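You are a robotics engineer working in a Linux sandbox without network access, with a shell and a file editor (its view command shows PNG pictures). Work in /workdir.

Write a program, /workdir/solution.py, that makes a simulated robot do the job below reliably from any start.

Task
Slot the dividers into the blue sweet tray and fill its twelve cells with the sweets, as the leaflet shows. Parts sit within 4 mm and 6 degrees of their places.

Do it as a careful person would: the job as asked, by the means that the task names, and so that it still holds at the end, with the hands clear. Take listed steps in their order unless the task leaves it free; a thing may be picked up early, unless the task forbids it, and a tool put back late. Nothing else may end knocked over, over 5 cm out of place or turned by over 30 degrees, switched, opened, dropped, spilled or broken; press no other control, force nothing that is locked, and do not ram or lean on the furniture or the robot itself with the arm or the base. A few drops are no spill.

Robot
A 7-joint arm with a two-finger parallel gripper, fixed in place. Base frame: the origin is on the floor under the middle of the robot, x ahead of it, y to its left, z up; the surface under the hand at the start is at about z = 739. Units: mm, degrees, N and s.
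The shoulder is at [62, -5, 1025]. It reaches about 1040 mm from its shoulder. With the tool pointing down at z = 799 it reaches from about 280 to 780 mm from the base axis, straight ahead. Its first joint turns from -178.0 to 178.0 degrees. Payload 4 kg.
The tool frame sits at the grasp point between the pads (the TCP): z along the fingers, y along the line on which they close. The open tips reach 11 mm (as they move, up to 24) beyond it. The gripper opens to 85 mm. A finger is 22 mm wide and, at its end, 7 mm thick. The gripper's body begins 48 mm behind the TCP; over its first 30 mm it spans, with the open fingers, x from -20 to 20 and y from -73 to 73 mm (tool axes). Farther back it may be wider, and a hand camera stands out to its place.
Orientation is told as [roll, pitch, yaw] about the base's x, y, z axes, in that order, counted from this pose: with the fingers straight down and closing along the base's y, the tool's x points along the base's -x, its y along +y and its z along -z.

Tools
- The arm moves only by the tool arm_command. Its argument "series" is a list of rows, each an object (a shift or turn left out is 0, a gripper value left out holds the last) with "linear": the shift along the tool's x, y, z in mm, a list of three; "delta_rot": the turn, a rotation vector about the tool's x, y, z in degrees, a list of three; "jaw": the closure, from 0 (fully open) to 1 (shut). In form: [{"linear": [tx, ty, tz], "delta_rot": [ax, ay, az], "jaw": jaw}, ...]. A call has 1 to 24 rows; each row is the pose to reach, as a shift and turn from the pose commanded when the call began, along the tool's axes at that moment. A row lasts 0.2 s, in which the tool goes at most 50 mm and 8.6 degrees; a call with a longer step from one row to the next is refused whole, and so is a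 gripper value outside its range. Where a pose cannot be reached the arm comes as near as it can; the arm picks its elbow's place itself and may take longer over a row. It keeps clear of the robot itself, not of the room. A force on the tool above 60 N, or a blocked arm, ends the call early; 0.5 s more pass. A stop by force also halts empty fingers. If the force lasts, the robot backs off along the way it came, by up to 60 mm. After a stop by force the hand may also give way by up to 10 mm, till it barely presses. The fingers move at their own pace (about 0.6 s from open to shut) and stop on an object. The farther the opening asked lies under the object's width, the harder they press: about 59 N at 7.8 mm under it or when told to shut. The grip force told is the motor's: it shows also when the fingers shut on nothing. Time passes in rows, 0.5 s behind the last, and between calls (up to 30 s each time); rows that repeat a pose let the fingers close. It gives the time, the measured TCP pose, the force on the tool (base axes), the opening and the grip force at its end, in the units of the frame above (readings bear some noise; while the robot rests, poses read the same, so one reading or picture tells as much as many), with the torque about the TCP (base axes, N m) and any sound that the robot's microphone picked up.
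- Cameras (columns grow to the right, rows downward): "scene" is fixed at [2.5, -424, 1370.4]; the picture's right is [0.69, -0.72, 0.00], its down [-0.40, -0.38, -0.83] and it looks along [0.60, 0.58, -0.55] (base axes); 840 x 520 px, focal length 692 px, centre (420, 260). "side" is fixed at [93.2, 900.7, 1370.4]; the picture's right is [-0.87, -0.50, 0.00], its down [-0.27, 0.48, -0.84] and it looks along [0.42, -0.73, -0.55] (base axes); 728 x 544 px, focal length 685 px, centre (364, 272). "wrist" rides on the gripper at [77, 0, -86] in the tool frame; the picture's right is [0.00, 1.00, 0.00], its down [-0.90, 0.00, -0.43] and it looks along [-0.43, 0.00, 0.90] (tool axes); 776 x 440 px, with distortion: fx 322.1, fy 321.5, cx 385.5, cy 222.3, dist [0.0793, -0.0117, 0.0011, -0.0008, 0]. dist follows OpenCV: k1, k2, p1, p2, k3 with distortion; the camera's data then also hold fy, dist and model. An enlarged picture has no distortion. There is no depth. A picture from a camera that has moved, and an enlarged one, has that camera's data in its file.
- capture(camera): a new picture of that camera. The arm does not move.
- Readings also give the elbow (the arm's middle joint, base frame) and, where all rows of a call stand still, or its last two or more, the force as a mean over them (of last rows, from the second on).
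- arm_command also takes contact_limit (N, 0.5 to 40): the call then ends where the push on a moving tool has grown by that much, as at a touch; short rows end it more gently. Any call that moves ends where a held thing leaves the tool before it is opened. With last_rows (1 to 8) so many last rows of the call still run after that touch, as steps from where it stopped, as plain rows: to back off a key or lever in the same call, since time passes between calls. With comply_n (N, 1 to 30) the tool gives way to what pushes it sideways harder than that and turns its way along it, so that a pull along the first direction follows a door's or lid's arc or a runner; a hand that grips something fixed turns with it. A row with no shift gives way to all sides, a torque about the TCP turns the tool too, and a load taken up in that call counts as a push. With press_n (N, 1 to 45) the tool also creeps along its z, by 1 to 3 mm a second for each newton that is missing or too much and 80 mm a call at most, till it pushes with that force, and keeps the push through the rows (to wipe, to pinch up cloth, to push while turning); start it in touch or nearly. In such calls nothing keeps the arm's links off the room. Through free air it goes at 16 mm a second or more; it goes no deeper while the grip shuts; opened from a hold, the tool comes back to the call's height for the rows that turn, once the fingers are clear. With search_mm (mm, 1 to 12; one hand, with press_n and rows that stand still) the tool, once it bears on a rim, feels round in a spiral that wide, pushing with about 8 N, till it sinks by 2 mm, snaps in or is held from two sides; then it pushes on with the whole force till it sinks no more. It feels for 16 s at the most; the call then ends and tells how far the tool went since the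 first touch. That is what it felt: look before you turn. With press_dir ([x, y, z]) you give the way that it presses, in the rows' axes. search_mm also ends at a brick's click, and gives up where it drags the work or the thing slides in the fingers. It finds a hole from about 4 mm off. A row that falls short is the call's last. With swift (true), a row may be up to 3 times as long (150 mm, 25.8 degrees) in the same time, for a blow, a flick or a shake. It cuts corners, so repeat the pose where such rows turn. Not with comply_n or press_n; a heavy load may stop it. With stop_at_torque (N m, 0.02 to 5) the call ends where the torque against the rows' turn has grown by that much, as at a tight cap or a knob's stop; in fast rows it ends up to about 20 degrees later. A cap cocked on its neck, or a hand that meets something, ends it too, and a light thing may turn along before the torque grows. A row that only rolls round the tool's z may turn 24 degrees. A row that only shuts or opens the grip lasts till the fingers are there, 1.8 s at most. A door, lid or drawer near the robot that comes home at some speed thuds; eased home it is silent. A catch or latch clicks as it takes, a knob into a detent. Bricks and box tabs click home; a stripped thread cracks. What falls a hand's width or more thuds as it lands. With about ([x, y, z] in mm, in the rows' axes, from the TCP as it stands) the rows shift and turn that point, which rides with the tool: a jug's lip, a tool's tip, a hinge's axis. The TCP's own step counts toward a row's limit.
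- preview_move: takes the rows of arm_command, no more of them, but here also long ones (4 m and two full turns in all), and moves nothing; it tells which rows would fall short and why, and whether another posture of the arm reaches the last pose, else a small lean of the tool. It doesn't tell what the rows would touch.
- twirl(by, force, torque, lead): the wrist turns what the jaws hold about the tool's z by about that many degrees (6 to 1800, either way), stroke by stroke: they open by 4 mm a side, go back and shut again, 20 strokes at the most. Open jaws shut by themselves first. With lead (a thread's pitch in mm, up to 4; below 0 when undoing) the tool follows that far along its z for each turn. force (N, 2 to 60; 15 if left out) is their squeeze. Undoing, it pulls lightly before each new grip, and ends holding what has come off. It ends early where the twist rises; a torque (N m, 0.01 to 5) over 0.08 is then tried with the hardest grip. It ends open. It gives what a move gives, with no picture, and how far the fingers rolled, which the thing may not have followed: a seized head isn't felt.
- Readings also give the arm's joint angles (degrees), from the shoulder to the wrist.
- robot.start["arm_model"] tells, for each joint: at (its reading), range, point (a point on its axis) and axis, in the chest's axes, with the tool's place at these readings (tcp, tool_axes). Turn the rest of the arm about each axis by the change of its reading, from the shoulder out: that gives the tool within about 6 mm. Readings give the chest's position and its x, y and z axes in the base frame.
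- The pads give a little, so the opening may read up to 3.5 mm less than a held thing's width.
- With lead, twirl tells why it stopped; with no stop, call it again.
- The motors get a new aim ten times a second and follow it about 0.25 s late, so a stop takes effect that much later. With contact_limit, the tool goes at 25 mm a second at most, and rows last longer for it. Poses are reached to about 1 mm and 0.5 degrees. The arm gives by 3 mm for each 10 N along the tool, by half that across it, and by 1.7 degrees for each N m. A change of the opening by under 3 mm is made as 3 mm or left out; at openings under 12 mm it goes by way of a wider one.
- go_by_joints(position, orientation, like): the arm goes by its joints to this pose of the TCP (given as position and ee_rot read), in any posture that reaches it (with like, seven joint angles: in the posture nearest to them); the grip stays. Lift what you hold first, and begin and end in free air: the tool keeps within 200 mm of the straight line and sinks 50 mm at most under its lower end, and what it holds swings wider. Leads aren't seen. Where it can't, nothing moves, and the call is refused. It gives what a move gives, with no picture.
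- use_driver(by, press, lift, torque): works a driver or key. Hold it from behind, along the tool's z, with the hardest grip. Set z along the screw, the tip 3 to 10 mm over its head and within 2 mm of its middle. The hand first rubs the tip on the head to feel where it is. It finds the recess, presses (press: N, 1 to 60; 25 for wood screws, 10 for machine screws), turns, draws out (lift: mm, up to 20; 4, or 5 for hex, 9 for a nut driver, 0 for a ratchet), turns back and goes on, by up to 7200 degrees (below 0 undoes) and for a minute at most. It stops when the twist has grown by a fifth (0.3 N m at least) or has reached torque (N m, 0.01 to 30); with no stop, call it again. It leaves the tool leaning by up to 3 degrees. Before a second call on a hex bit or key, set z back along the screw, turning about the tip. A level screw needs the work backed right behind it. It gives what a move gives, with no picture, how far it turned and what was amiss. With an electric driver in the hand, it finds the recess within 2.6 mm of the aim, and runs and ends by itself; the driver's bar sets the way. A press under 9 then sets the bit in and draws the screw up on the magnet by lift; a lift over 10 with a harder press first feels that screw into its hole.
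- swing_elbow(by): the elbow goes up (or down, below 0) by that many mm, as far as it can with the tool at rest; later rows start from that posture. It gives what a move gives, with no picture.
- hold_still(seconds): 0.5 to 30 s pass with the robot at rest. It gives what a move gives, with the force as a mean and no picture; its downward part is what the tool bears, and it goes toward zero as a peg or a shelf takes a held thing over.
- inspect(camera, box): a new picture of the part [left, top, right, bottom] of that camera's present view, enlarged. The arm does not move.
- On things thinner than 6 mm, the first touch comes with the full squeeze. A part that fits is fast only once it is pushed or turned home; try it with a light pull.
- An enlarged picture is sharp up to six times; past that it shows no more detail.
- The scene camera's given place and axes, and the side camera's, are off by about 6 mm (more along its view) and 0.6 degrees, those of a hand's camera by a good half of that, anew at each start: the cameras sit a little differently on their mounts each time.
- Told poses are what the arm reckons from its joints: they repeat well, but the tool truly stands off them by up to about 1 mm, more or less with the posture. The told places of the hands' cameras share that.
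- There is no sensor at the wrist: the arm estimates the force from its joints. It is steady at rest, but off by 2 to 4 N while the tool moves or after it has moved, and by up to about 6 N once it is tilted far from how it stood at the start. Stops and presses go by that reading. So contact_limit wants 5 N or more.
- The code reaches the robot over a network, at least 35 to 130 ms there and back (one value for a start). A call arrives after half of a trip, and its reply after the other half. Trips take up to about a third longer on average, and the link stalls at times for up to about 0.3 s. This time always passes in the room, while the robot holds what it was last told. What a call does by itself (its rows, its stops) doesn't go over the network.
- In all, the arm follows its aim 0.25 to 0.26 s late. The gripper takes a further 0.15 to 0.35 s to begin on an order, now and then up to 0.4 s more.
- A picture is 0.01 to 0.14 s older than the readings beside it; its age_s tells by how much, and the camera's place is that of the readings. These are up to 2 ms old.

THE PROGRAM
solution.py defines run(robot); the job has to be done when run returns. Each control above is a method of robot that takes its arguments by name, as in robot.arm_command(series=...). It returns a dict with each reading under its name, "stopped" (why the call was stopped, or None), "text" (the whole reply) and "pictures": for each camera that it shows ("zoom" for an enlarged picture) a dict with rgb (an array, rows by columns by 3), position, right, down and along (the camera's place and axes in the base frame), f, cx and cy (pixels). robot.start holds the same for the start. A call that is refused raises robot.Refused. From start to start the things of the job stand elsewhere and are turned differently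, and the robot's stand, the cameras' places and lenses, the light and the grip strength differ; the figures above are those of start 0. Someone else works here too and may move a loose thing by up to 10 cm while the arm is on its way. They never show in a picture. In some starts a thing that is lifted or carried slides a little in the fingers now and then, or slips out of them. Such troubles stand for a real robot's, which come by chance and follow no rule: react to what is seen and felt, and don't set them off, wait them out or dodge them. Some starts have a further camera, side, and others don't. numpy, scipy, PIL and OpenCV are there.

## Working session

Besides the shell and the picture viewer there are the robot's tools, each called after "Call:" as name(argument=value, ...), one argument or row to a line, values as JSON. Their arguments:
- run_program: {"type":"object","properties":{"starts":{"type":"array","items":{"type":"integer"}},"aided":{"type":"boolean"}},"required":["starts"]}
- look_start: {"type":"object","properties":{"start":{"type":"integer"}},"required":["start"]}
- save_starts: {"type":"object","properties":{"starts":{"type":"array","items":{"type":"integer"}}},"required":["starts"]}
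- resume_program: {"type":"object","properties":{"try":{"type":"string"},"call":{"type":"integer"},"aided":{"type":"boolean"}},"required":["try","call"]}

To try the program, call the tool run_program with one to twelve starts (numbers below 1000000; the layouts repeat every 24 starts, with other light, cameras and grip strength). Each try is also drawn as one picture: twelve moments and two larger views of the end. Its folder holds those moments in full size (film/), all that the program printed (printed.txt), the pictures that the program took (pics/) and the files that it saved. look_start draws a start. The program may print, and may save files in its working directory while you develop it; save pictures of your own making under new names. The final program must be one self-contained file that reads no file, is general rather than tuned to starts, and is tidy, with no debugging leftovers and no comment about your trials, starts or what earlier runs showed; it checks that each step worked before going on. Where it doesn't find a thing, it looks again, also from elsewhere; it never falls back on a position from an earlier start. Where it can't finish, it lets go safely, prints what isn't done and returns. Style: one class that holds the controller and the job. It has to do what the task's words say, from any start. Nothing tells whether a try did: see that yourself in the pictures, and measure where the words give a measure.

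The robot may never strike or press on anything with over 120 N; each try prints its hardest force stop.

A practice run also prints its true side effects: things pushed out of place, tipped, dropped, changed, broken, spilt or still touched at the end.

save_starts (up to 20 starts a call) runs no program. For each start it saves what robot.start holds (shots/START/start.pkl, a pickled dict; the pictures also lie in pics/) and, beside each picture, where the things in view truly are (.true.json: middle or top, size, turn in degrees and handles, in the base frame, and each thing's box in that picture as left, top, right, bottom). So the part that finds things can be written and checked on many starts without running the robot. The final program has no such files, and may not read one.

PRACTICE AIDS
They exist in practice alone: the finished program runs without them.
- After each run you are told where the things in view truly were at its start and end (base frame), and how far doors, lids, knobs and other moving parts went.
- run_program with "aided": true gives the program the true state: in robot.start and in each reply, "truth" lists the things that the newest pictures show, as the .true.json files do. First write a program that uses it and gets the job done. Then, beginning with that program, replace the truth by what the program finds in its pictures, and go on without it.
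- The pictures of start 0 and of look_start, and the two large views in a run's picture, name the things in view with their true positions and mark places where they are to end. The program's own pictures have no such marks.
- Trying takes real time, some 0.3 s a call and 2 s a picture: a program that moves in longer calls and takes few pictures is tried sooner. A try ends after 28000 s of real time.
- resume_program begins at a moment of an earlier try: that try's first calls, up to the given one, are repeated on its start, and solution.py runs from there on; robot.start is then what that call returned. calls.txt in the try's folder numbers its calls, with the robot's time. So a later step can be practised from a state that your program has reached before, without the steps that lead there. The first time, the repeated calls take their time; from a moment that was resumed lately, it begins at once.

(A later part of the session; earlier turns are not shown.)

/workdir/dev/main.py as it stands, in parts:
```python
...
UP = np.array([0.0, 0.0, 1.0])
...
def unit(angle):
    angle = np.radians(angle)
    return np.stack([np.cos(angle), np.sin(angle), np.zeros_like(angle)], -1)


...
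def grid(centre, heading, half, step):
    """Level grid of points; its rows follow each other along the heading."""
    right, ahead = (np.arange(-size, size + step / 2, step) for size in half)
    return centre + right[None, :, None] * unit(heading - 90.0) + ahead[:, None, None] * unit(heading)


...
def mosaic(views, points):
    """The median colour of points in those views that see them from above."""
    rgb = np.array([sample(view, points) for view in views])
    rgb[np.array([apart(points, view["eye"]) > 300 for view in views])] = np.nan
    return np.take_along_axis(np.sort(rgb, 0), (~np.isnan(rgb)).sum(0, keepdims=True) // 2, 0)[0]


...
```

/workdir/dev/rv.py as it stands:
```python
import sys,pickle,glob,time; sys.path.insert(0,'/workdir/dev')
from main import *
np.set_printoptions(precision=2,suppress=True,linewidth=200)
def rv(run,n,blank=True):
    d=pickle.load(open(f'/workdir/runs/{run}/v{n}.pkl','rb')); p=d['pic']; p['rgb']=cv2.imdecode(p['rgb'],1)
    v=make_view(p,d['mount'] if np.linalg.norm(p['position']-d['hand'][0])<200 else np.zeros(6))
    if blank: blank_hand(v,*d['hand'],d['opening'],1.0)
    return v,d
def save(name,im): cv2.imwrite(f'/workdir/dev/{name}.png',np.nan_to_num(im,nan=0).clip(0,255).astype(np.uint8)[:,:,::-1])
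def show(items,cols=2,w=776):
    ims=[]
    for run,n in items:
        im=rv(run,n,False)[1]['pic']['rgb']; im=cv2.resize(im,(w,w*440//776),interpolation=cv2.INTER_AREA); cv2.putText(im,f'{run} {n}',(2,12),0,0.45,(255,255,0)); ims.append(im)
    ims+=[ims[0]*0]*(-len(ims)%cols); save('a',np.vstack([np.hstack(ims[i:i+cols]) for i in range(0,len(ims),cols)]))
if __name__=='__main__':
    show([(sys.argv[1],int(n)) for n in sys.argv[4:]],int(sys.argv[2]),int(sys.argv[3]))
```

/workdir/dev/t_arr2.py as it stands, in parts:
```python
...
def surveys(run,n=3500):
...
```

Call:
run_program(
  starts=[226,227,228,229,230,231,232,233],
  aided=true,
)

```text
start 226: the program ran to its end; ended at 1211 s after 855 calls; force stops 0; side effects: none; picture: runs/037_start226/film.png
truly, at the start (base frame, mm): blue sweet tray middle [609.0, 359.0, 761.0], turned -86.0 degrees; long divider middle [440.0, 374.0, 765.0], turned -87.0 degrees; long divider middle [469.0, 376.0, 765.0], turned -87.0 degrees; short divider middle [353.0, 369.0, 765.0], turned -87.0 degrees; short divider middle [382.0, 371.0, 765.0], turned -87.0 degrees; short divider middle [411.0, 372.0, 765.0], turned -87.0 degrees; coconut tart middle [535.0, 633.0, 757.0], turned 3.0 degrees; coconut drop middle [427.0, 549.0, 760.0], turned 64.0 degrees; pink coconut square middle [579.0, 534.0, 760.0], turned -49.0 degrees; coconut tart middle [687.0, 548.0, 757.0], turned -93.0 degrees; pink coconut square middle [390.0, 631.0, 760.0], turned 37.0 degrees; tamarind ball middle [340.0, 548.0, 761.0], turned 161.0 degrees; tamarind ball middle [549.0, 72.0, 761.0], turned 124.0 degrees; pink coconut square middle [384.0, 207.0, 760.0], turned -152.0 degrees; coconut tart middle [480.0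, 46.0, 757.0], turned -83.0 degrees; pink coconut square middle [636.0, 81.0, 760.0], turned -44.0 degrees
truly, at the end (base frame, mm): blue sweet tray middle [608.0, 362.0, 761.0], turned -86.0 degrees; long divider middle [577.0, 361.0, 764.0], turned -86.0 degrees; long divider middle [638.0, 365.0, 764.0], turned -86.0 degrees; short divider middle [612.0, 301.0, 764.0], turned -176.0 degrees; short divider middle [608.0, 362.0, 764.0], turned -176.0 degrees; short divider middle [603.0, 423.0, 764.0], turned -176.0 degrees; coconut tart middle [554.0, 268.0, 761.0], turned -8.0 degrees; coconut drop middle [544.0, 389.0, 764.0], turned 91.0 degrees; pink coconut square middle [666.0, 397.0, 764.0], turned -86.0 degrees; coconut tart middle [661.0, 456.0, 761.0], turned -82.0 degrees; pink coconut square middle [601.0, 454.0, 764.0], turned 4.0 degrees; tamarind ball middle [605.0, 393.0, 765.0], turned 148.0 degrees; tamarind ball middle [609.0, 332.0, 765.0], turned 162.0 degrees; pink coconut square middle [549.0, 327.0, 764.0], turned -176.0 degrees; coconut tart middle [675.0, 276.0, 761.0], turned -21.0 degrees; pink coconut square middle [614.0, 272.0, 764.0], turned -86.0 degrees
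The tray is filled.
real 1179 cpu 162

start 227: the program ran to its end; ended at 1317 s after 882 calls; force stops 0; side effects: none; picture: runs/037_start227/film.png
truly, at the start (base frame, mm): blue sweet tray middle [495.0, 429.0, 761.0], turned -50.0 degrees; long divider middle [373.0, 302.0, 765.0], turned -49.0 degrees; long divider middle [394.0, 321.0, 765.0], turned -49.0 degrees; short divider middle [307.0, 245.0, 765.0], turned -49.0 degrees; short divider middle [329.0, 264.0, 765.0], turned -49.0 degrees; short divider middle [351.0, 283.0, 765.0], turned -49.0 degrees; coconut tart middle [368.0, 554.0, 757.0], turned -177.0 degrees; coconut drop middle [172.0, 535.0, 760.0], turned 151.0 degrees; pink coconut square middle [351.0, 707.0, 760.0], turned 51.0 degrees; coconut tart middle [422.0, 647.0, 757.0], turned 22.0 degrees; pink coconut square middle [252.0, 549.0, 760.0], turned -56.0 degrees; tamarind ball middle [269.0, 459.0, 761.0], turned 93.0 degrees; tamarind ball middle [540.0, 47.0, 761.0], turned 167.0 degrees; pink coconut square middle [439.0, 142.0, 760.0], turned -124.0 degrees; coconut tart middle [648.0, 201.0, 757.0], turned -142.0 degrees; pink coconut square middle [609.0, 281.0, 760.0], turned 52.0 degrees
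truly, at the end (base frame, mm): blue sweet tray middle [497.0, 434.0, 761.0], turned -50.0 degrees; long divider middle [474.0, 414.0, 764.0], turned -50.0 degrees; long divider middle [521.0, 453.0, 764.0], turned -50.0 degrees; short divider middle [536.0, 387.0, 764.0], turned -140.0 degrees; short divider middle [497.0, 434.0, 764.0], turned -140.0 degrees; short divider middle [458.0, 481.0, 764.0], turned -140.0 degrees; coconut tart middle [508.0, 324.0, 761.0], turned -158.0 degrees; coconut drop middle [430.0, 419.0, 764.0], turned 128.0 degrees; pink coconut square middle [470.0, 372.0, 764.0], turned 130.0 degrees; coconut tart middle [486.0, 543.0, 761.0], turned 44.0 degrees; pink coconut square middle [438.0, 502.0, 764.0], turned -51.0 degrees; tamarind ball middle [477.0, 457.0, 765.0], turned 114.0 degrees; tamarind ball middle [516.0, 409.0, 765.0], turned 147.0 degrees; pink coconut square middle [556.0, 363.0, 764.0], turned -140.0 degrees; coconut tart middle [603.0, 402.0, 761.0], turned -164.0 degrees; pink coconut square middle [525.0, 496.0, 764.0], turned 40.0 degrees
The tray is filled.
real 1303 cpu 187

start 228: the program ran to its end; ended at 842 s after 346 calls; force stops 0; side effects: none; picture: runs/037_start228/film.png
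truly, at the start (base frame, mm): blue sweet tray middle [655.0, 106.0, 763.0], turned -92.0 degrees; long divider middle [501.0, 113.0, 767.0], turned -93.0 degrees; long divider middle [530.0, 112.0, 767.0], turned -93.0 degrees; short divider middle [414.0, 117.0, 767.0], turned -93.0 degrees; short divider middle [443.0, 116.0, 767.0], turned -93.0 degrees; short divider middle [472.0, 114.0, 767.0], turned -93.0 degrees; coconut tart middle [822.0, 384.0, 759.0], turned -150.0 degrees; coconut drop middle [685.0, 317.0, 762.0], turned 64.0 degrees; pink coconut square middle [422.0, 336.0, 762.0], turned 95.0 degrees; coconut tart middle [794.0, 280.0, 759.0], turned 159.0 degrees; pink coconut square middle [522.0, 315.0, 762.0], turned 121.0 degrees; tamarind ball middle [594.0, 319.0, 763.0], turned -87.0 degrees; tamarind ball middle [410.0, -158.0, 763.0], turned -23.0 degrees; pink coconut square middle [624.0, -71.0, 762.0], turned 66.0 degrees; coconut tart middle [409.0, -69.0, 759.0], turned -151.0 degrees; pink coconut square middle [495.0, -225.0, 762.0], turned 89.0 degrees
truly, at the end (base frame, mm): blue sweet tray middle [659.0, 107.0, 763.0], turned -92.0 degrees; long divider middle [628.0, 107.0, 766.0], turned -92.0 degrees; long divider middle [689.0, 105.0, 766.0], turned -92.0 degrees; short divider middle [656.0, 46.0, 766.0], turned 178.0 degrees; short divider middle [658.0, 106.0, 766.0], turned 178.0 degrees; short divider middle [660.0, 167.0, 766.0], turned 177.0 degrees; coconut tart middle [822.0, 384.0, 759.0], turned -150.0 degrees; coconut drop middle [685.0, 317.0, 762.0], turned 64.0 degrees; pink coconut square middle [422.0, 336.0, 762.0], turned 95.0 degrees; coconut tart middle [722.0, 196.0, 763.0], turned -177.0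 degrees; pink coconut square middle [522.0, 315.0, 762.0], turned 121.0 degrees; tamarind ball middle [594.0, 319.0, 763.0], turned -87.0 degrees; tamarind ball middle [410.0, -158.0, 763.0], turned -23.0 degrees; pink coconut square middle [588.0, -162.0, 762.0], turned 65.0 degrees; coconut tart middle [409.0, -69.0, 759.0], turned -151.0 degrees; pink coconut square middle [495.0, -225.0, 762.0], turned 89.0 degrees
Stopped: a tart that has fallen could not be set upright.
Not done: 3 tarts to put in, 4 squares to put in, 2 drops to put in, 2 balls to put in
real 1191 cpu 414

start 229: the program ran to its end; ended at 1701 s after 1115 calls; force stops 0; side effects: none; picture: runs/037_start229/film.png
truly, at the start (base frame, mm): blue sweet tray middle [753.0, 132.0, 753.0], turned -101.0 degrees; long divider middle [574.0, 164.0, 757.0], turned -89.0 degrees; long divider middle [603.0, 165.0, 757.0], turned -89.0 degrees; short divider middle [487.0, 163.0, 757.0], turned -89.0 degrees; short divider middle [516.0, 163.0, 757.0], turned -89.0 degrees; short divider middle [545.0, 164.0, 757.0], turned -89.0 degrees; coconut tart middle [523.0, 375.0, 749.0], turned -5.0 degrees; coconut drop middle [786.0, 426.0, 752.0], turned -180.0 degrees; pink coconut square middle [623.0, 351.0, 752.0], turned -161.0 degrees; coconut tart middle [848.0, 338.0, 749.0], turned 18.0 degrees; pink coconut square middle [514.0, 460.0, 752.0], turned 87.0 degrees; tamarind ball middle [699.0, 412.0, 753.0], turned -62.0 degrees; tamarind ball middle [721.0, -172.0, 753.0], turned -92.0 degrees; pink coconut square middle [523.0, -172.0, 752.0], turned -68.0 degrees; coconut tart middle [478.0, 23.0, 749.0], turned -58.0 degrees; pink coconut square middle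 [799.0, -92.0, 752.0], turned -155.0 degrees
truly, at the end (base frame, mm): blue sweet tray middle [753.0, 132.0, 753.0], turned -101.0 degrees; long divider middle [723.0, 137.0, 756.0], turned -101.0 degrees; long divider middle [783.0, 125.0, 756.0], turned -101.0 degrees; short divider middle [742.0, 71.0, 756.0], turned 168.0 degrees; short divider middle [754.0, 131.0, 756.0], turned 169.0 degrees; short divider middle [766.0, 191.0, 756.0], turned 169.0 degrees; coconut tart middle [712.0, 233.0, 753.0], turned 65.0 degrees; coconut drop middle [702.0, 174.0, 756.0], turned 164.0 degrees; pink coconut square middle [819.0, 150.0, 756.0], turned 169.0 degrees; coconut tart middle [831.0, 210.0, 753.0], turned 19.0 degrees; pink coconut square middle [771.0, 221.0, 756.0], turned -11.0 degrees; tamarind ball middle [760.0, 162.0, 757.0], turned -60.0 degrees; tamarind ball middle [748.0, 103.0, 757.0], turned -45.0 degrees; pink coconut square middle [736.0, 41.0, 756.0], turned 79.0 degrees; coconut tart middle [676.0, 53.0, 753.0], turned -177.0 degrees; pink coconut square middle [688.0, 113.0, 756.0], turned -101.0 degrees
The tray is filled.
real 1634 cpu 244

start 230: the program ran to its end; ended at 1165 s after 817 calls; force stops 0; side effects: none; picture: runs/037_start230/film.png
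truly, at the start (base frame, mm): blue sweet tray middle [626.0, 393.0, 745.0], turned -74.0 degrees; long divider middle [435.0, 387.0, 749.0], turned -73.0 degrees; long divider middle [463.0, 395.0, 749.0], turned -73.0 degrees; short divider middle [352.0, 362.0, 749.0], turned -73.0 degrees; short divider middle [380.0, 370.0, 749.0], turned -73.0 degrees; short divider middle [408.0, 378.0, 749.0], turned -73.0 degrees; coconut tart middle [424.0, 635.0, 741.0], turned 43.0 degrees; coconut drop middle [354.0, 606.0, 744.0], turned -91.0 degrees; pink coconut square middle [411.0, 548.0, 744.0], turned 11.0 degrees; coconut tart middle [622.0, 678.0, 741.0], turned 86.0 degrees; pink coconut square middle [553.0, 577.0, 744.0], turned 48.0 degrees; tamarind ball middle [631.0, 761.0, 745.0], turned 102.0 degrees; tamarind ball middle [524.0, 213.0, 745.0], turned 29.0 degrees; pink coconut square middle [518.0, 118.0, 744.0], turned 170.0 degrees; coconut tart middle [431.0, 160.0, 741.0], turned -20.0 degrees; pink coconut square middle [544.0, 44.0, 744.0], turned 152.0 degrees
truly, at the end (base frame, mm): blue sweet tray middle [627.0, 394.0, 745.0], turned -74.0 degrees; long divider middle [598.0, 386.0, 748.0], turned -74.0 degrees; long divider middle [656.0, 403.0, 748.0], turned -74.0 degrees; short divider middle [644.0, 335.0, 748.0], turned -164.0 degrees; short divider middle [627.0, 395.0, 748.0], turned -163.0 degrees; short divider middle [610.0, 453.0, 748.0], turned -164.0 degrees; coconut tart middle [543.0, 465.0, 745.0], turned 65.0 degrees; coconut drop middle [560.0, 408.0, 748.0], turned -92.0 degrees; pink coconut square middle [603.0, 482.0, 748.0], turned 106.0 degrees; coconut tart middle [661.0, 499.0, 745.0], turned 102.0 degrees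; pink coconut square middle [678.0, 440.0, 748.0], turned 16.0 degrees; tamarind ball middle [635.0, 365.0, 749.0], turned 98.0 degrees; tamarind ball middle [617.0, 425.0, 749.0], turned 45.0 degrees; pink coconut square middle [652.0, 306.0, 748.0], turned -164.0 degrees; coconut tart middle [594.0, 288.0, 745.0], turned 29.0 degrees; pink coconut square middle [578.0, 348.0, 748.0], turned -164.0 degrees
The tray is filled.
real 1122 cpu 152

start 231: the program ran to its end; ended at 2374 s after 1446 calls; force stops 0; side effects: none; picture: runs/037_start231/film.png
truly, at the start (base frame, mm): blue sweet tray middle [603.0, 377.0, 747.0], turned -79.0 degrees; long divider middle [431.0, 286.0, 751.0], turned -71.0 degrees; long divider middle [458.0, 295.0, 751.0], turned -71.0 degrees; short divider middle [348.0, 258.0, 751.0], turned -71.0 degrees; short divider middle [376.0, 267.0, 751.0], turned -71.0 degrees; short divider middle [403.0, 276.0, 751.0], turned -71.0 degrees; coconut tart middle [324.0, 483.0, 743.0], turned -68.0 degrees; coconut drop middle [435.0, 521.0, 746.0], turned -126.0 degrees; pink coconut square middle [296.0, 559.0, 746.0], turned 148.0 degrees; coconut tart middle [568.0, 638.0, 743.0], turned -27.0 degrees; pink coconut square middle [624.0, 571.0, 746.0], turned 66.0 degrees; tamarind ball middle [498.0, 570.0, 747.0], turned -52.0 degrees; tamarind ball middle [506.0, -5.0, 747.0], turned -81.0 degrees; pink coconut square middle [522.0, 77.0, 746.0], turned -125.0 degrees; coconut tart middle [398.0, 112.0, 743.0], turned 44.0 degrees; pink coconut square middle [662.0, 114.0, 746.0], turned -18.0 degrees
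truly, at the end (base frame, mm): blue sweet tray middle [607.0, 382.0, 747.0], turned -79.0 degrees; long divider middle [577.0, 376.0, 750.0], turned -79.0 degrees; long divider middle [637.0, 387.0, 750.0], turned -79.0 degrees; short divider middle [618.0, 322.0, 750.0], turned -169.0 degrees; short divider middle [607.0, 382.0, 750.0], turned -169.0 degrees; short divider middle [595.0, 441.0, 750.0], turned -169.0 degrees; coconut tart middle [530.0, 459.0, 747.0], turned 131.0 degrees; coconut drop middle [674.0, 363.0, 750.0], turned -129.0 degrees; pink coconut square middle [590.0, 471.0, 750.0], turned 102.0 degrees; coconut tart middle [564.0, 280.0, 747.0], turned -34.0 degrees; pink coconut square middle [661.0, 423.0, 750.0], turned 11.0 degrees; tamarind ball middle [498.0, 570.0, 747.0], turned -52.0 degrees; tamarind ball middle [506.0, -5.0, 747.0], turned -81.0 degrees; pink coconut square middle [554.0, 340.0, 750.0], turned -168.0 degrees; coconut tart middle [685.0, 303.0, 747.0], turned 96.0 degrees; pink coconut square middle [625.0, 292.0, 750.0], turned 11.0 degrees
Stopped: a drop could not be put in its cell.
Not done: 1 drops to put in, 2 balls to put in
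real 2406 cpu 630

start 232: the program ran to its end; ended at 2144 s after 1277 calls; force stops 0; side effects: none; picture: runs/037_start232/film.png
truly, at the start (base frame, mm): blue sweet tray middle [670.0, -37.0, 755.0], turned -102.0 degrees; long divider middle [520.0, 11.0, 759.0], turned -106.0 degrees; long divider middle [548.0, 4.0, 759.0], turned -106.0 degrees; short divider middle [437.0, 35.0, 759.0], turned -106.0 degrees; short divider middle [465.0, 27.0, 759.0], turned -106.0 degrees; short divider middle [492.0, 19.0, 759.0], turned -106.0 degrees; coconut tart middle [463.0, 170.0, 751.0], turned 74.0 degrees; coconut drop middle [892.0, 202.0, 754.0], turned -68.0 degrees; pink coconut square middle [528.0, 173.0, 754.0], turned 179.0 degrees; coconut tart middle [642.0, 253.0, 751.0], turned -148.0 degrees; pink coconut square middle [529.0, 245.0, 754.0], turned 160.0 degrees; tamarind ball middle [747.0, 162.0, 755.0], turned -56.0 degrees; tamarind ball middle [613.0, -299.0, 755.0], turned -51.0 degrees; pink coconut square middle [672.0, -205.0, 754.0], turned -97.0 degrees; coconut tart middle [385.0, -205.0, 751.0], turned 98.0 degrees; pink coconut square middle [685.0, -278.0, 754.0], turned -99.0 degrees
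truly, at the end (base frame, mm): blue sweet tray middle [680.0, -34.0, 755.0], turned -101.0 degrees; long divider middle [650.0, -27.0, 758.0], turned -101.0 degrees; long divider middle [710.0, -39.0, 758.0], turned -101.0 degrees; short divider middle [669.0, -93.0, 758.0], turned 169.0 degrees; short divider middle [680.0, -33.0, 758.0], turned 170.0 degrees; short divider middle [691.0, 27.0, 758.0], turned 170.0 degrees; coconut tart middle [603.0, -112.0, 755.0], turned -141.0 degrees; coconut drop middle [625.0, 7.0, 758.0], turned -109.0 degrees; pink coconut square middle [698.0, 56.0, 758.0], turned 169.0 degrees; coconut tart middle [757.0, 45.0, 755.0], turned -130.0 degrees; pink coconut square middle [615.0, -53.0, 758.0], turned 79.0 degrees; tamarind ball middle [686.0, -4.0, 759.0], turned -43.0 degrees; tamarind ball middle [674.0, -64.0, 759.0], turned -84.0 degrees; pink coconut square middle [663.0, -125.0, 758.0], turned -10.0 degrees; coconut tart middle [723.0, -135.0, 755.0], turned 74.0 degrees; pink coconut square middle [746.0, -15.0, 758.0], turned -101.0 degrees
The tray is filled.
real 2126 cpu 425

start 233: the program ran to its end; ended at 1975 s after 1179 calls; force stops 0; side effects: none; picture: runs/037_start233/film.png
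truly, at the start (base frame, mm): blue sweet tray middle [608.0, 387.0, 764.0], turned -78.0 degrees; long divider middle [447.0, 382.0, 768.0], turned -78.0 degrees; long divider middle [476.0, 389.0, 768.0], turned -78.0 degrees; short divider middle [362.0, 364.0, 768.0], turned -78.0 degrees; short divider middle [391.0, 370.0, 768.0], turned -78.0 degrees; short divider middle [419.0, 376.0, 768.0], turned -78.0 degrees; coconut tart middle [318.0, 655.0, 760.0], turned 152.0 degrees; coconut drop middle [513.0, 588.0, 763.0], turned -27.0 degrees; pink coconut square middle [346.0, 571.0, 763.0], turned 15.0 degrees; coconut tart middle [507.0, 704.0, 760.0], turned -105.0 degrees; pink coconut square middle [439.0, 590.0, 763.0], turned -152.0 degrees; tamarind ball middle [582.0, 628.0, 764.0], turned -82.0 degrees; tamarind ball middle [385.0, 203.0, 764.0], turned -135.0 degrees; pink coconut square middle [761.0, 232.0, 763.0], turned 63.0 degrees; coconut tart middle [474.0, 78.0, 760.0], turned 140.0 degrees; pink coconut square middle [453.0, 193.0, 763.0], turned 81.0 degrees
truly, at the end (base frame, mm): blue sweet tray middle [609.0, 388.0, 764.0], turned -77.0 degrees; long divider middle [579.0, 381.0, 767.0], turned -77.0 degrees; long divider middle [639.0, 395.0, 767.0], turned -77.0 degrees; short divider middle [622.0, 329.0, 767.0], turned -167.0 degrees; short divider middle [609.0, 388.0, 767.0], turned -166.0 degrees; short divider middle [596.0, 447.0, 767.0], turned -167.0 degrees; coconut tart middle [529.0, 464.0, 764.0], turned 131.0 degrees; coconut drop middle [541.0, 404.0, 767.0], turned -70.0 degrees; pink coconut square middle [557.0, 345.0, 767.0], turned -77.0 degrees; coconut tart middle [569.0, 284.0, 764.0], turned -63.0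 degrees; pink coconut square middle [588.0, 477.0, 767.0], turned -167.0 degrees; tamarind ball middle [617.0, 357.0, 768.0], turned -50.0 degrees; tamarind ball middle [602.0, 418.0, 768.0], turned -107.0 degrees; pink coconut square middle [662.0, 432.0, 767.0], turned 103.0 degrees; coconut tart middle [689.0, 313.0, 764.0], turned 176.0 degrees; pink coconut square middle [629.0, 299.0, 767.0], turned 103.0 degrees
The tray is filled.
real 1974 cpu 409
```

```bash
cd /workdir; dev/E 037 | cut -c1-900
```

```text
start226 take_p S |ta D101 F(7.3,-3.) nudge ok S nobody@395 |ta D115 S nobody@503 |ta LEFT[take_swe]@524 ok |ta D90 S B84/84@675 up STOP[set_down]@689 B0/0@720 |ta STOP[take_swe]@736 nottaken@737 S nobody@813 |ta T |ta ok |sq ok |sq D114 S nobody@1069 |sq ok |sq ok |sq D68 S nobody@1280 |sq ok |dr D110 S B0c@1460 up B0@1492 |dr T |dr D88 S nobody@1660 |dr ok |ba D70 S nobody@1831 |ba ok |ba D44 S nobody@2003 |ba ok
start227 take_p S |ta nottaken@288 S nobody@359 |ta ok |ta D67 S B86@527 up B0@561 |ta LEFT[put_swee]@601 ok |ta D86 S nobody@726 |ta T |ta D91 S B0c/0@895 up B0/0@928 |ta ok |sq ok |sq STOP[put_swee]@1065 ok |sq D91 ok S nobody@1199 |sq ok |sq D118 ok S nobody@1370 |sq ok |dr D47 S nobody@1550 |dr T |dr D70 S nobody@1728 |dr ok |ba D46 S nobody@1913 |ba ok |ba D45 S nobody@2084 |ba ok
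start228 take_p S |ta D115 F(8.6,-8.9) nudge ok S nobody@397 |ta LEFT[take_swe]@418 D106 empty@478 S B150c@524 up STOP[set_down]@535 B152c@569 nudge B152c@593 nudge B146c@617 nudge B151c@641 nudge B152c@665 nudge B145c@689 nudge B151c@713 LEFT[retrieve]@718 up
start229 take_p |18 LEFT[take_div]@125 rackT p0.00 S |ta ok |ta T |ta D89 S B180/180@510 up B93/84@545 up B0/0@578 |ta ok |ta D67 S B86/83@752 stand_ LEFT[stand_up]@763 set_do STOP[set_down]@772 B0/0@792 |ta ok |sq D69 S nobody@956 |sq ok |sq D101 S nobody@1115 |sq ok |sq D93 S nobody@1277 |sq gone@1285 S nobody@1366 |sq gone@1373 S nobody@1454 |sq gone@1462 S B88/90@1556 up B0/0@1590 |sq ok |sq gone@1649 S B92/90@1757 up B90/90@1789 up B87/90@1824 up B0/0@1857 |sq ok |dr D70 S nobody@2026 |dr T |dr D111 S nobody@2190 |dr LEFT[take_swe]@2210 nottaken@2214 S nobody@2302 |dr ok |ba D46 S nobody@2474 |ba ok |ba D90 S nobody@2646 |ba ok
start230 take_p S |ta ok |ta T |ta LEFT[take_swe]@385 D93 S nobody@476 |ta ok |ta nottaken@540 S nobody@617 |ta ok |sq ok |sq D115 S B91/90@839 stand_ LEFT[stand_up]@849 set_do STOP[set_down]@858 B2/0@890 |sq ok |sq ok |sq D93 S nobody@1106 |sq ok |dr D95 S nobody@1272 |dr T |dr D47 S nobody@1436 |dr ok |ba D69 S B71/79@1619 up B1/0@1651 |ba ok |ba LEFT[take_swe]@1723 nottaken@1731 S nobody@1823 |ba S nobody@1946 |ba ok
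start231 take_p |18 LEFT[insert_d]@176 notin@178 rackF S pl@239(1.73,t1) faces p0.31 S |ta D46 S nobody@462 |ta STOP[take_swe]@474 nottaken@475 S nobody@546 |ta T |ta D47 S nobody@696 |ta ok |ta D86 S B86/83@866 up STOP[set_down]@879 B0/0@899 |ta ok |ta ok |sq D96 S B0c/10@1126 up B1/0@1158 |sq ok |sq ok |sq D135 S B178/180@1385 up STOP[set_down]@1398 B170/180@1417 up B88/90@1451 up B1/0@1486 |sq ok |sq D47 S nobody@1653 |sq ok |dr D87 S nobody@1867 |dr ok |dr gone@1920 S nobody@2055 |dr gone@2060 S nobody@2199 |dr gone@2204 S nobody@2340 |dr gone@2345 S nobody@2481 |dr gone@2486 S nobody@2626 |dr gone@2631 S nobody@2766 |dr gone@2771 S nobody@2911 |dr gone@2916 S nobody@3052 |dr gone@3057 S nobody@3192 |dr gone@3197 S nobody@3336 |dr gone@3341 S nobody@3476 |dr gone@3481
start232 take_p S |ta D67 S nobody@382 |ta ok |ta D43 S B97@547 up B180@581 up B92@617 stand_ LEFT[stand_up]@628 B92@649 stand_ LEFT[stand_up]@660 B94@681 stand_ LEFT[stand_up]@692 nobody@725 |ta ok |ta D23 S B180@892 up B92@926 stand_ LEFT[stand_up]@937 B91@958 up B0@991 |ta T |ta D90 S B180/180@1162 up B87/84@1198 stand_ LEFT[stand_up]@1209 B87/84@1231 up B0/0@1264 |ta STOP[take_swe]@1279 nottaken@1280 S nobody@1360 |ta ok |sq D77 empty@1495 S B93c/90@1542 up B88/90@1573 up B88/90@1607 up B92/90@1642 up B0/0@1674 |sq ok |sq D68 S nobody@1839 |sq ok |sq ok |sq ok |dr D93 S B2c@2125 up B1@2157 |dr T |dr D92 S nobody@2340 |dr ok |ba D88 S B177/150@2537 stand_ LEFT[stand_up]@2547 set_do B71/79@2574 up B0/0@2607 |ba ok |ba D44 S nobody@2796 |ba ok F(-12.,5.3 y3) nudge STOP[nudge]@2915 ok
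start233 take_p S |ta D93 S B83/84@386 up LEFT[set_down]@400 B0/0@423 |ta STOP[take_swe]@441 nottaken@442 S nobody@514 |ta T |ta D134 S nobody@664 |ta ok |ta ok |ta D72 S B180/180@887 up LEFT[set_down]@900 B0/0@921 |ta ok |sq ok |sq D70 S nobody@1138 |sq ok |sq ok |sq D47 S nobody@1353 |sq ok |dr D132 S B169@1531 up LEFT[set_down]@1544 B146@1566 STOP[retrieve]@1569 B141@1584 STOP[retrieve]@1587 B142@1602 up B0@1635 |dr T |dr D69 S nobody@1803 |dr ok |ba D117 S nobody@2023 |ba nottaken@2038 S nobody@2177 |ba ok |ba gone@2231 S nobody@2370 |ba gone@2375 S nobody@2514 |ba gone@2519 S nobody@2658 |ba gone@2663 S B1c/5@2769 up B0/0@2802 |ba ok
```

```bash
cd /workdir; grep -n "< survey\|< check_cells\|> retrieve_sweet\|< fit_body" runs/037_start231/log.txt | awk -F: '$1>1640 && $1<2350' | cut -c1-260; grep -n "< survey" runs/037_start231/log.txt | head -3 | cut -c1-360; dev/L 037 231 1912 1921
```

```text
1650:  < survey None 5 ((ball [-206  -69]) (ball [ 357 -174]) (drop [-171 -140]) (drop [185 -89]) (square [ 243 -129])) 14348
1651:  > retrieve_sweet square ()
1788:  < check_cells ()
1816:  < survey None 3 ((ball [-205  -69]) (ball [ 357 -174]) (drop [-171 -140])) 14080
1817:  > retrieve_sweet drop ([720.9 259.8 746.3] [838.4 249.8 746.3] [795.9 247.3 746.3] [473.4 229.8 746.3])
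1826:    < fit_body (0.284 [731.9 305.6 746.3] R3/-109 0.02 -0.06 1.98)
1828:    < fit_body (0.253 [734.2 288.3 745.2] R1/40 -0.00 0.02 1.00)
1830:    < fit_body (0.255 [734.  288.5 744.6] R0/166 0.00 -0.00 -1.66)
1838:    < fit_body (0.0521 [836.  225.1 792.3] R0/115 -0.00 -0.01 -1.70)
1840:    < fit_body (0.052 [836.  225.1 792.2] R1/102 -0.01 0.03 3.08)
1842:    < fit_body (0.0523 [836.  225.1 792.2] R0/112 -0.00 -0.01 -1.70)
1850:    < fit_body (0.0897 [793.8 227.7 750.8] R31/170 -0.34 -0.44 0.94)
1852:    < fit_body (0.0904 [792.  234.  781.1] R2/116 -0.01 -0.04 -1.95)
1854:    < fit_body (0.0916 [791.1 233.7 779.6] R1/87 -0.01 -0.02 -2.34)
1862:    < fit_body (0.0142 [467.  239.9 750.5] R71/-80 1.25 -0.02 0.33)
1864:    < fit_body (0.0206 [466.9 239.9 750.1] R77/-76 1.29 -0.64 1.18)
1866:    < fit_body (0.0196 [467.1 239.8 750.5] R72/-78 0.71 -1.50 2.21)
1976:  < check_cells ()
2004:  < survey None 2 ((ball [-206  -69]) (ball [ 357 -175])) 13699
2005:  > retrieve_sweet drop ([721.3 260.  746.3] [783.8 240.  746.3] [836.3 250.  746.3] [431.3 712.5 746.3])
2014:    < fit_body (0.258 [736.8 285.1 744.2] R1/-143 0.02 0.00 -1.85)
2016:    < fit_body (0.26 [733.5 292.3 745.6] R6/15 -0.12 0.05 -1.87)
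2018:    < fit_body (0.254 [736.2 291.  745.2] R1/-33 -0.01 0.01 -2.31)
2026:    < fit_body (0.0966 [793.  229.4 750.9] R27/180 0.56 -0.22 -2.36)
2028:    < fit_body (0.0964 [793.  229.4 751. ] R28/179 -0.19 -0.46 0.72)
2030:    < fit_body (0.0967 [792.9 229.4 751. ] R28/177 -0.20 -0.46 0.71)
2038:    < fit_body (0.0839 [799.4 238.6 782.2] R1/-93 0.01 0.00 -0.17)
2040:    < fit_body (0.0679 [795.6 232.2 744.6] R0/132 0.00 -0.01 -1.72)
2042:    < fit_body (0.0515 [801.6 227.4 772.7] R26/97 -0.45 -0.10 -0.20)
2050:    < fit_body (0.295 [445.9 707.7 750.7] R27/-47 0.54 -0.07 1.72)
2052:    < fit_body (0.295 [445.3 707.4 751. ] R32/-31 -0.46 0.56 -2.37)
2054:    < fit_body (0.296 [446.1 708.4 748.3] R18/-34 0.38 -0.02 2.04)
2116:  < check_cells ()
2147:  < survey None 2 ((ball [-206  -70]) (ball [ 358 -175])) 14034
2148:  > retrieve_sweet drop ([666.1 537.3 746.3] [426.1 707.3 746.3] [603.6  -2.7 746.3] [366.1 849.8 746.3])
2157:    < fit_body (0.193 [677.6 504.9 752.3] R58/20 -1.39 -0.31 -2.56)
2159:    < fit_body (0.185 [678.9 505.1 752.7] R54/16 0.04 0.96 0.58)
2161:    < fit_body (0.188 [679.  505.1 752.2] R55/19 -1.07 0.31 -1.76)
2169:    < fit_body (0.294 [445.8 707.4 751.2] R28/-33 -0.19 0.53 -1.79)
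2171:    < fit_body (0.294 [445.7 707.4 751.2] R27/-32 -0.19 0.52 -1.80)
2173:    < fit_body (0.294 [446.  707.4 751.4] R28/-44 -0.17 0.56 -2.05)
2181:    < fit_body (0.427 [607.8   2.2 750.5] R31/111 -0.47 0.51 2.33)
2183:    < fit_body (0.431 [607.9   2.2 749.9] R28/118 -0.48 0.38 2.26)
2185:    < fit_body (0.431 [608.    2.2 750.8] R34/108 -0.11 -0.73 -2.12)
2194:    < fit_body (0.0477 [334.9 828.  773.7] R43/72 -0.76 0.06 -0.46)
2196:    < fit_body (0.0436 [335.2 828.3 774.4] R51/96 -0.83 -0.31 -0.47)
2198:    < fit_body (0.0448 [335.4 828.3 775.3] R51/94 -0.88 -0.01 0.09)
2260:  < check_cells ()
2289:  < survey None 2 ((ball [-206  -69]) (ball [ 357 -174])) 14182
2290:  > retrieve_sweet drop ([488.  419.7 746.3] [473.  229.7 746.3] [425.5 707.2 746.3] [363.  849.7 746.3])
2299:    < fit_body (0.132 [513.1 436.8 750. ] R108/-135 2.07 0.35 -1.24)
2301:    < fit_body (0.137 [513.1 436.8 750.1] R108/-134 -0.41 -2.09 1.30)
2303:    < fit_body (0.138 [513.5 436.4 751. ] R107/-133 -1.12 -2.01 1.66)
2311:    < fit_body (0.0381 [467.9 239.4 750. ] R76/-72 1.31 -0.62 1.27)
2313:    < fit_body (0.0395 [466.8 240.2 749.7] R75/-79 1.28 -0.54 0.99)
2315:    < fit_body (0.0326 [467.1 240.4 750. ] R76/-74 0.14 1.64 -1.98)
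2323:    < fit_body (0.287 [440.6 712.9 752.2] R45/37 -0.91 -0.00 -1.75)
2325:    < fit_body (0.286 [440.8 712.9 752.3] R44/37 -0.89 -0.01 -1.75)
2327:    < fit_body (0.275 [446.  707.4 750.6] R29/-43 0.58 -0.05 1.77)
2335:    < fit_body (0.0161 [334.9 828.4 773.3] R49/82 -0.51 -0.97 -2.25)
2337:    < fit_body (0.0206 [335.1 828.4 773.4] R50/77 -0.85 0.18 -0.05)
2339:    < fit_body (0.0207 [335.2 828.4 773.7] R49/77 -0.84 0.18 -0.04)
212:  < survey None 12 ((ball [-205  -68]) (ball [ 358 -170]) (drop [-170 -138]) (tart [ 224 -254]) (tart [-153 -254]) (tart [208  71]) (tart [-258   13]) (drop [185 -86]) (square [-232 -267]) (square [-182   53]) (square [ 284 -140]) (square [273   4])) 14391
360:< survey None 12 ((ball [-206  -70]) (ball [ 357 -174]) (drop [-171 -140]) (tart [ 222 -257]) (tart [-155 -257]) (tart [208  67]) (tart [-258   12]) (drop [184 -90]) (square [-236 -272]) (square [ 282 -144]) (square [-181   53]) (square [272   0])) 13080
459:  < survey None 12 ((ball [-205  -69]) (ball [ 357 -175]) (drop [-171 -140]) (tart [-209   31]) (tart [ 222 -257]) (tart [-155 -256]) (tart [208  68]) (drop [184 -89]) (square [-236 -271]) (square [ 283 -146]) (square [-178   58]) (square [274   0])) 13533
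 < track_tray True [607.2 381.3 731.3 11.4] err [0.2 -0.7 -0.7 0.4]
 < measure ([674. 363.1 734.8] 0) off [-0.1 -0.3 0.]
 < misplacement 0.236 [0.4 0.8] drop (0.5 1) TRUE ([0.9 1.1 3.] 0 40.0)
 < settle True
 < bring_sweet True
 > bring_sweet drop (-0.5 -1)
 > choose_sweet drop (-0.5 -1)
 < choose_sweet None
 < bring_sweet False
```

```bash
cd /workdir; sed -n 1757,1858p runs/037_start229/log.txt | grep -v "capture\|fit_body" | grep "find_body (\|plan_body\|set_down\|hol\|STOP" | cut -c1-170; echo; sed -n 1542,1675p runs/037_start232/log.txt | grep "find_body (\|plan_body\|set_down\|hol\|STOP" | cut -c1-170; echo;  sed -n 547,725p runs/037_start232/log.txt | grep "find_body (\|plan_body\|set_down\|hol\|STOP" | cut -c1-170
```

```text
   < find_body ([807.7 -44.9 756.7] R92/-84) at [162.1  86.8  18.8] err [0.7 0.1 0.7] tilt 90
   < plan_body_grasp (0 ([804.  -45.3 770.4   6.6  15.    0. ] 28.0 32.0))
    #741 hol 0 t 1173.1 [803.8 -45.5 770.3] F [-0.7 -0.9 -2.3] op 27.7 41.6 j [ -9  65 -12  50  10  50   6] 
    > set_down None 0 -45 (-80 80) 600
    < set_down [497.   17.2 737.9]
   < find_body ([474.8  18.4 756. ] R90/-174) at [ 163.  -252.    18.2] err [ 0.8 -0.6  0. ] tilt 90
   < plan_body_grasp (0 ([473.7  26.7 772.   97.5 -40.    0. ] 28.0 38.0))
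    #762 hol 0 t 1223.1 [474.1  26.6 772. ] F [-0.2 -1.3 -1.9] op 27.7 41.8 j [ 20  51 -14 106  57  61  20] 
    > set_down None 15 45 (-80 80) 600
    < set_down [497.   17.2 737.9]
   < find_body ([476.   -0.9 756.8] R87/-169) at [ 181.7 -247.2   19. ] err [ 1.  -0.9  0.8] tilt 90
   < plan_body_grasp (0 ([474.3  -1.2 769.    9.9   8.    0. ] 35.7 45.7))
    #782 hol 0 t 1267.0 [474.4  -1.3 769. ] F [ 0.2 -0.6 -2. ] op 34.7 33.4 j [ -5  36  -6 120   9  15   2] 
    > set_down None -40 0 (-80 80) 600
    < set_down [493.2  -2.5 737.9]
   < find_body ([494.6  -9.9 752.6] R0/77) at [ 187.1 -227.2   14.8] err [ 0.6 -0.9  0.6] tilt 0

   < find_body ([ 650.  -133.   762.5] R93/166) at [99.2 -3.9 22.7] err [ 1.  -1.   1.5] tilt 90
   < plan_body_grasp (9.38 ([ 646.8 -147.5  794.2 -102.7  -30.     0. ] 27.6 31.6))
    #722 hol 0 t 1263.5 [ 646.9 -147.4  794.4] F [ 0.2 -2.1  1.6] op 27.6 12.4 j [-16  61  26  63 -52  78 -48] 
    > set_down None 0 -45 (-80 80) 600
    < set_down [ 439.9 -128.6  739.8]
   < find_body ([ 434.4 -143.7  758.7] R88/-155) at [ 155.9 -212.2   18.9] err [-0.6  0.3  1.7] tilt 90
   < plan_body_grasp (0 ([ 437.8 -151.4  774.8  -66.   -40.     0. ] 28.3 38.3))
    #741 hol 0 t 1307.9 [ 437.8 -151.4  774.7] F [-1.7 -2.5  1.6] op 27.6 8.8 j [-26  59  17  80 -31  83  -9] 
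    > set_down None 0 -45 (-80 80) 600
    < set_down [ 435.6 -148.1  739.8]
   < find_body ([ 421.6 -166.   758.2] R88/-161) at [ 180.5 -219.9   18.5] err [-0.4  1.   1.2] tilt 90
   < plan_body_grasp (0 ([ 424.5 -174.   773.   -69.7  -30.     0. ] 28.3 38.3))
    #761 hol 0 t 1351.4 [ 424.6 -174.1  772.6] F [-2.2 -1.7  1.5] op 27.6 7.9 j [-27  52  17  90 -29  70 -10] 
    > set_down None -15 -45 (-80 80) 600
    < set_down [ 431.3 -167.7  739.8]
   < find_body ([ 422.9 -163.6  760.1] R92/165) at [ 177.9 -219.1   20.3] err [-0.1  0.4  3.1] tilt 90
   < plan_body_grasp (0 ([ 421.1 -163.2  773.6  -14.3    8.     0. ] 34.8 44.8))
    #781 hol 0 t 1394.9 [ 420.8 -162.9  773.1] F [-0.6 -1.6  2.1] op 34.8 2.9 j [-25  34   0 123  -8  14  19] 
    > set_down None -40 0 (-80 80) 600
    < set_down [ 411.8 -163.4  739.8]
   < find_body ([ 416.3 -156.5  754.1] R0/177) at [ 172.3 -227.1   14.3] err [0.3 0.5 0.1] tilt 0

   < find_body ([ 548.2 -207.8  761.9] R97/40) at [194.1 -87.3  22.1]
   < plan_body_grasp (0 ([ 552.9 -213.1  774.2  -48.1  -30.     0. ] 25.4 35.4))
    #258 hol 0 t 402.3 [ 553.7 -213.   774.6] F [-1.6 -0.7  0. ] op 22.0 0.9 j [-26  69   8  45 -15  94 -14] 
    > set_down None 15 45 (-80 80) 600
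    < set_down [ 470.4 -176.5  739.8]
   < find_body ([ 487.4 -181.4  753.3] R180/148) at [ 181.2 -152.4   13.5]
   < plan_body_grasp (0 ([ 492.3 -189.3  770.4  -58.   -40.     0. ] 42.0 52.0))
    #278 hol 0 t 449.9 [ 492.7 -189.3  770.7] F [-0.8 -3.2  1.1] op 38.8 0.7 j [-26  67  16  58 -27  95 -12] 
    > set_down None 55 0 (-80 80) 600
    < set_down [ 450.8 -172.2  739.8]
   < find_body ([ 452.6 -173.3  761.9] R92/-101) at [ 180.7 -188.    22.1]
   < plan_body_grasp (0 ([ 451.2 -182.1  772.5  -98.8  -40.     0. ] 43.7 53.7))
    #300 hol 0 t 503.2 [ 451.3 -181.6  772.5] F [-2.2 -1.2 -0.7] op 40.0 0 j [-55  56 -15  90 -21  61 -39] 
    #301 arm 9 t 504.0 [ 451.6 -182.1  788.9] F [-1.8 -1.4 -3.1] op 40.0 0.1 j [-55  54 -15  90 -21  62 -40] STOP stopped in row 3: the held thing left the too
    < holding False load None
   < find_body ([ 458.5 -181.7  761.4] R92/-97) at [ 187.7 -180.5   21.6]
   < plan_body_grasp (0 ([ 457.4 -195.5  777.8  -94.5  -40.     0. ] 43.6 53.6))
    #318 hol 0 t 542.3 [ 457.  -195.7  778.1] F [-0.1 -4.3  0.4] op 40.0 0.8 j [-54  57 -14  84 -19  67 -39] 
    #319 arm 9 t 542.9 [ 457.1 -196.1  783.7] F [-0.2 -3.7 -1. ] op 40.0 0.7 j [-54  56 -14  84 -19  67 -39] STOP stopped in row 1: the held thing left the too
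    < holding False load None
   < find_body ([ 458.2 -186.3  762. ] R94/-98) at [ 192.2 -179.8   22.2]
   < plan_body_grasp (0 ([ 457.6 -189.3  773.4 -100.1  -15.     0. ] 43.7 53.7))
    #336 hol 0 t 580.0 [ 457.3 -189.2  773.5] F [-0.3 -0.7 -0.1] op 40.0 0.7 j [-40  43  -8 101 -12  41 -56] 
    #337 arm 9 t 581.2 [ 457.9 -189.6  800.3] F [-0.9 -1.7 -1.7] op 40.0 0.1 j [-40  40  -8 101 -12  45 -57] STOP stopped in row 4: the held thing left the too
    < holding False load None
```

```bash
cd /workdir; grep -n "< check_cells\|> retrieve_sweet\|< fit_body" runs/037_start233/log.txt | awk -F: '$1>1900 && $1<2180 || $1>2700&&$1<2770' | cut -c1-150 | awk 'NR<6||/check|retr|\(0\.[3-9]/'; grep -n "DROP" -B3 -A3 runs/037_start231/log.txt | tail -7 | cut -c1-160; cat > /tmp/t.py <<'EOF'
import sys; sys.path.insert(0,'/workdir/dev')
from t_arr2 import *
run='037_start231'; S=surveys(run); out=[]
for line in (1650,1816):
    V=[rv(run,n) for n in S[line][2]]; tray=V[0][1]['tray']
    out.append(mosaic([v[0] for v in V],grid(tray[:3]+15*UP-60*unit(tray[3])+100*unit(tray[3]-90),tray[3],(420,360),1.4))[::-1])
save('a',np.hstack(out))
EOF
python /tmp/t.py
```

```text
1944:  < check_cells ()
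1973:  > retrieve_sweet ball ([695.3 -74.6 763.2] [655.3 -94.6 763.2] [477.8 440.4 763.2] [647.8 -17.1 763.2])
1982:    < fit_body (0.249 [671.8 -39.2 789.6] R11/-83 0.02 0.27 -2.73)
1984:    < fit_body (0.244 [672.5 -38.6 796.1] R24/-76 0.35 -0.38 2.11)
1986:    < fit_body (0.306 [673.4 -28.4 766.6] R20/-124 0.21 -0.29 0.68)
1994:    < fit_body (0.484 [ 618.  -125.9  763. ] R1/125 -0.02 -0.01 0.07)
1996:    < fit_body (0.481 [ 618.1 -125.8  763. ] R2/117 -0.02 -0.02 -0.51)
1998:    < fit_body (0.467 [ 617.8 -125.8  766.5] R15/85 -0.22 -0.19 -1.61)
2010:    < fit_body (0.301 [454.5 437.5 763. ] R0/25 0.00 0.00 1.12)
2098:  < check_cells ()
2127:  > retrieve_sweet ball ([657.6 -97.1 763.2] [640.1  32.9 763.2] [690.1 -74.6 763.2] [522.6 252.9 763.2])
2136:    < fit_body (0.472 [ 617.9 -125.3  763.1] R4/121 -0.06 -0.03 0.06)
2138:    < fit_body (0.467 [ 620.  -124.3  764.7] R9/91 -0.16 -0.05 -0.61)
2140:    < fit_body (0.474 [ 618.3 -127.9  762.2] R0/-3 0.00 0.00 1.22)
2164:    < fit_body (0.301 [673.5 -29.9 767.9] R23/-119 0.36 0.46 -2.79)
2721:  < check_cells ([588.5 477.6 751.7])
2753:  > retrieve_sweet ball ([588.5 477.6 751.7] [655.3 -97.4 763.2] [647.8 -24.9 763.2] [640.3  37.6 763.2] [690.3 -74.9 763.2])
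2764:    < fit_body (0.817 [593.4 504.8 793.6] R1/-81 0.00 -0.01 2.81)
2766:    < fit_body (0.814 [593.4 504.8 793.6] R1/-121 0.01 -0.01 0.43)
2768:    < fit_body (0.816 [593.4 504.9 793.5] R0/-88 0.00 -0.01 2.82)
1726-   < holding True load [-2.9  0.  33.6]
1727-  < take_sweet True
1728-  > put_sweet drop (0.5 1)
1729:   DROP 87.6 of 197.0
1730-   #773 arm 10 t 1202.9 [613.1 297.8 807.3] F [ 1.3  0.9 -1.4] op 38.5 0.1 j [22 50 -9 75  6 44 11] STOP the held thing left the tool
1731-    #774 capture wrist
1732-    < measure None
```

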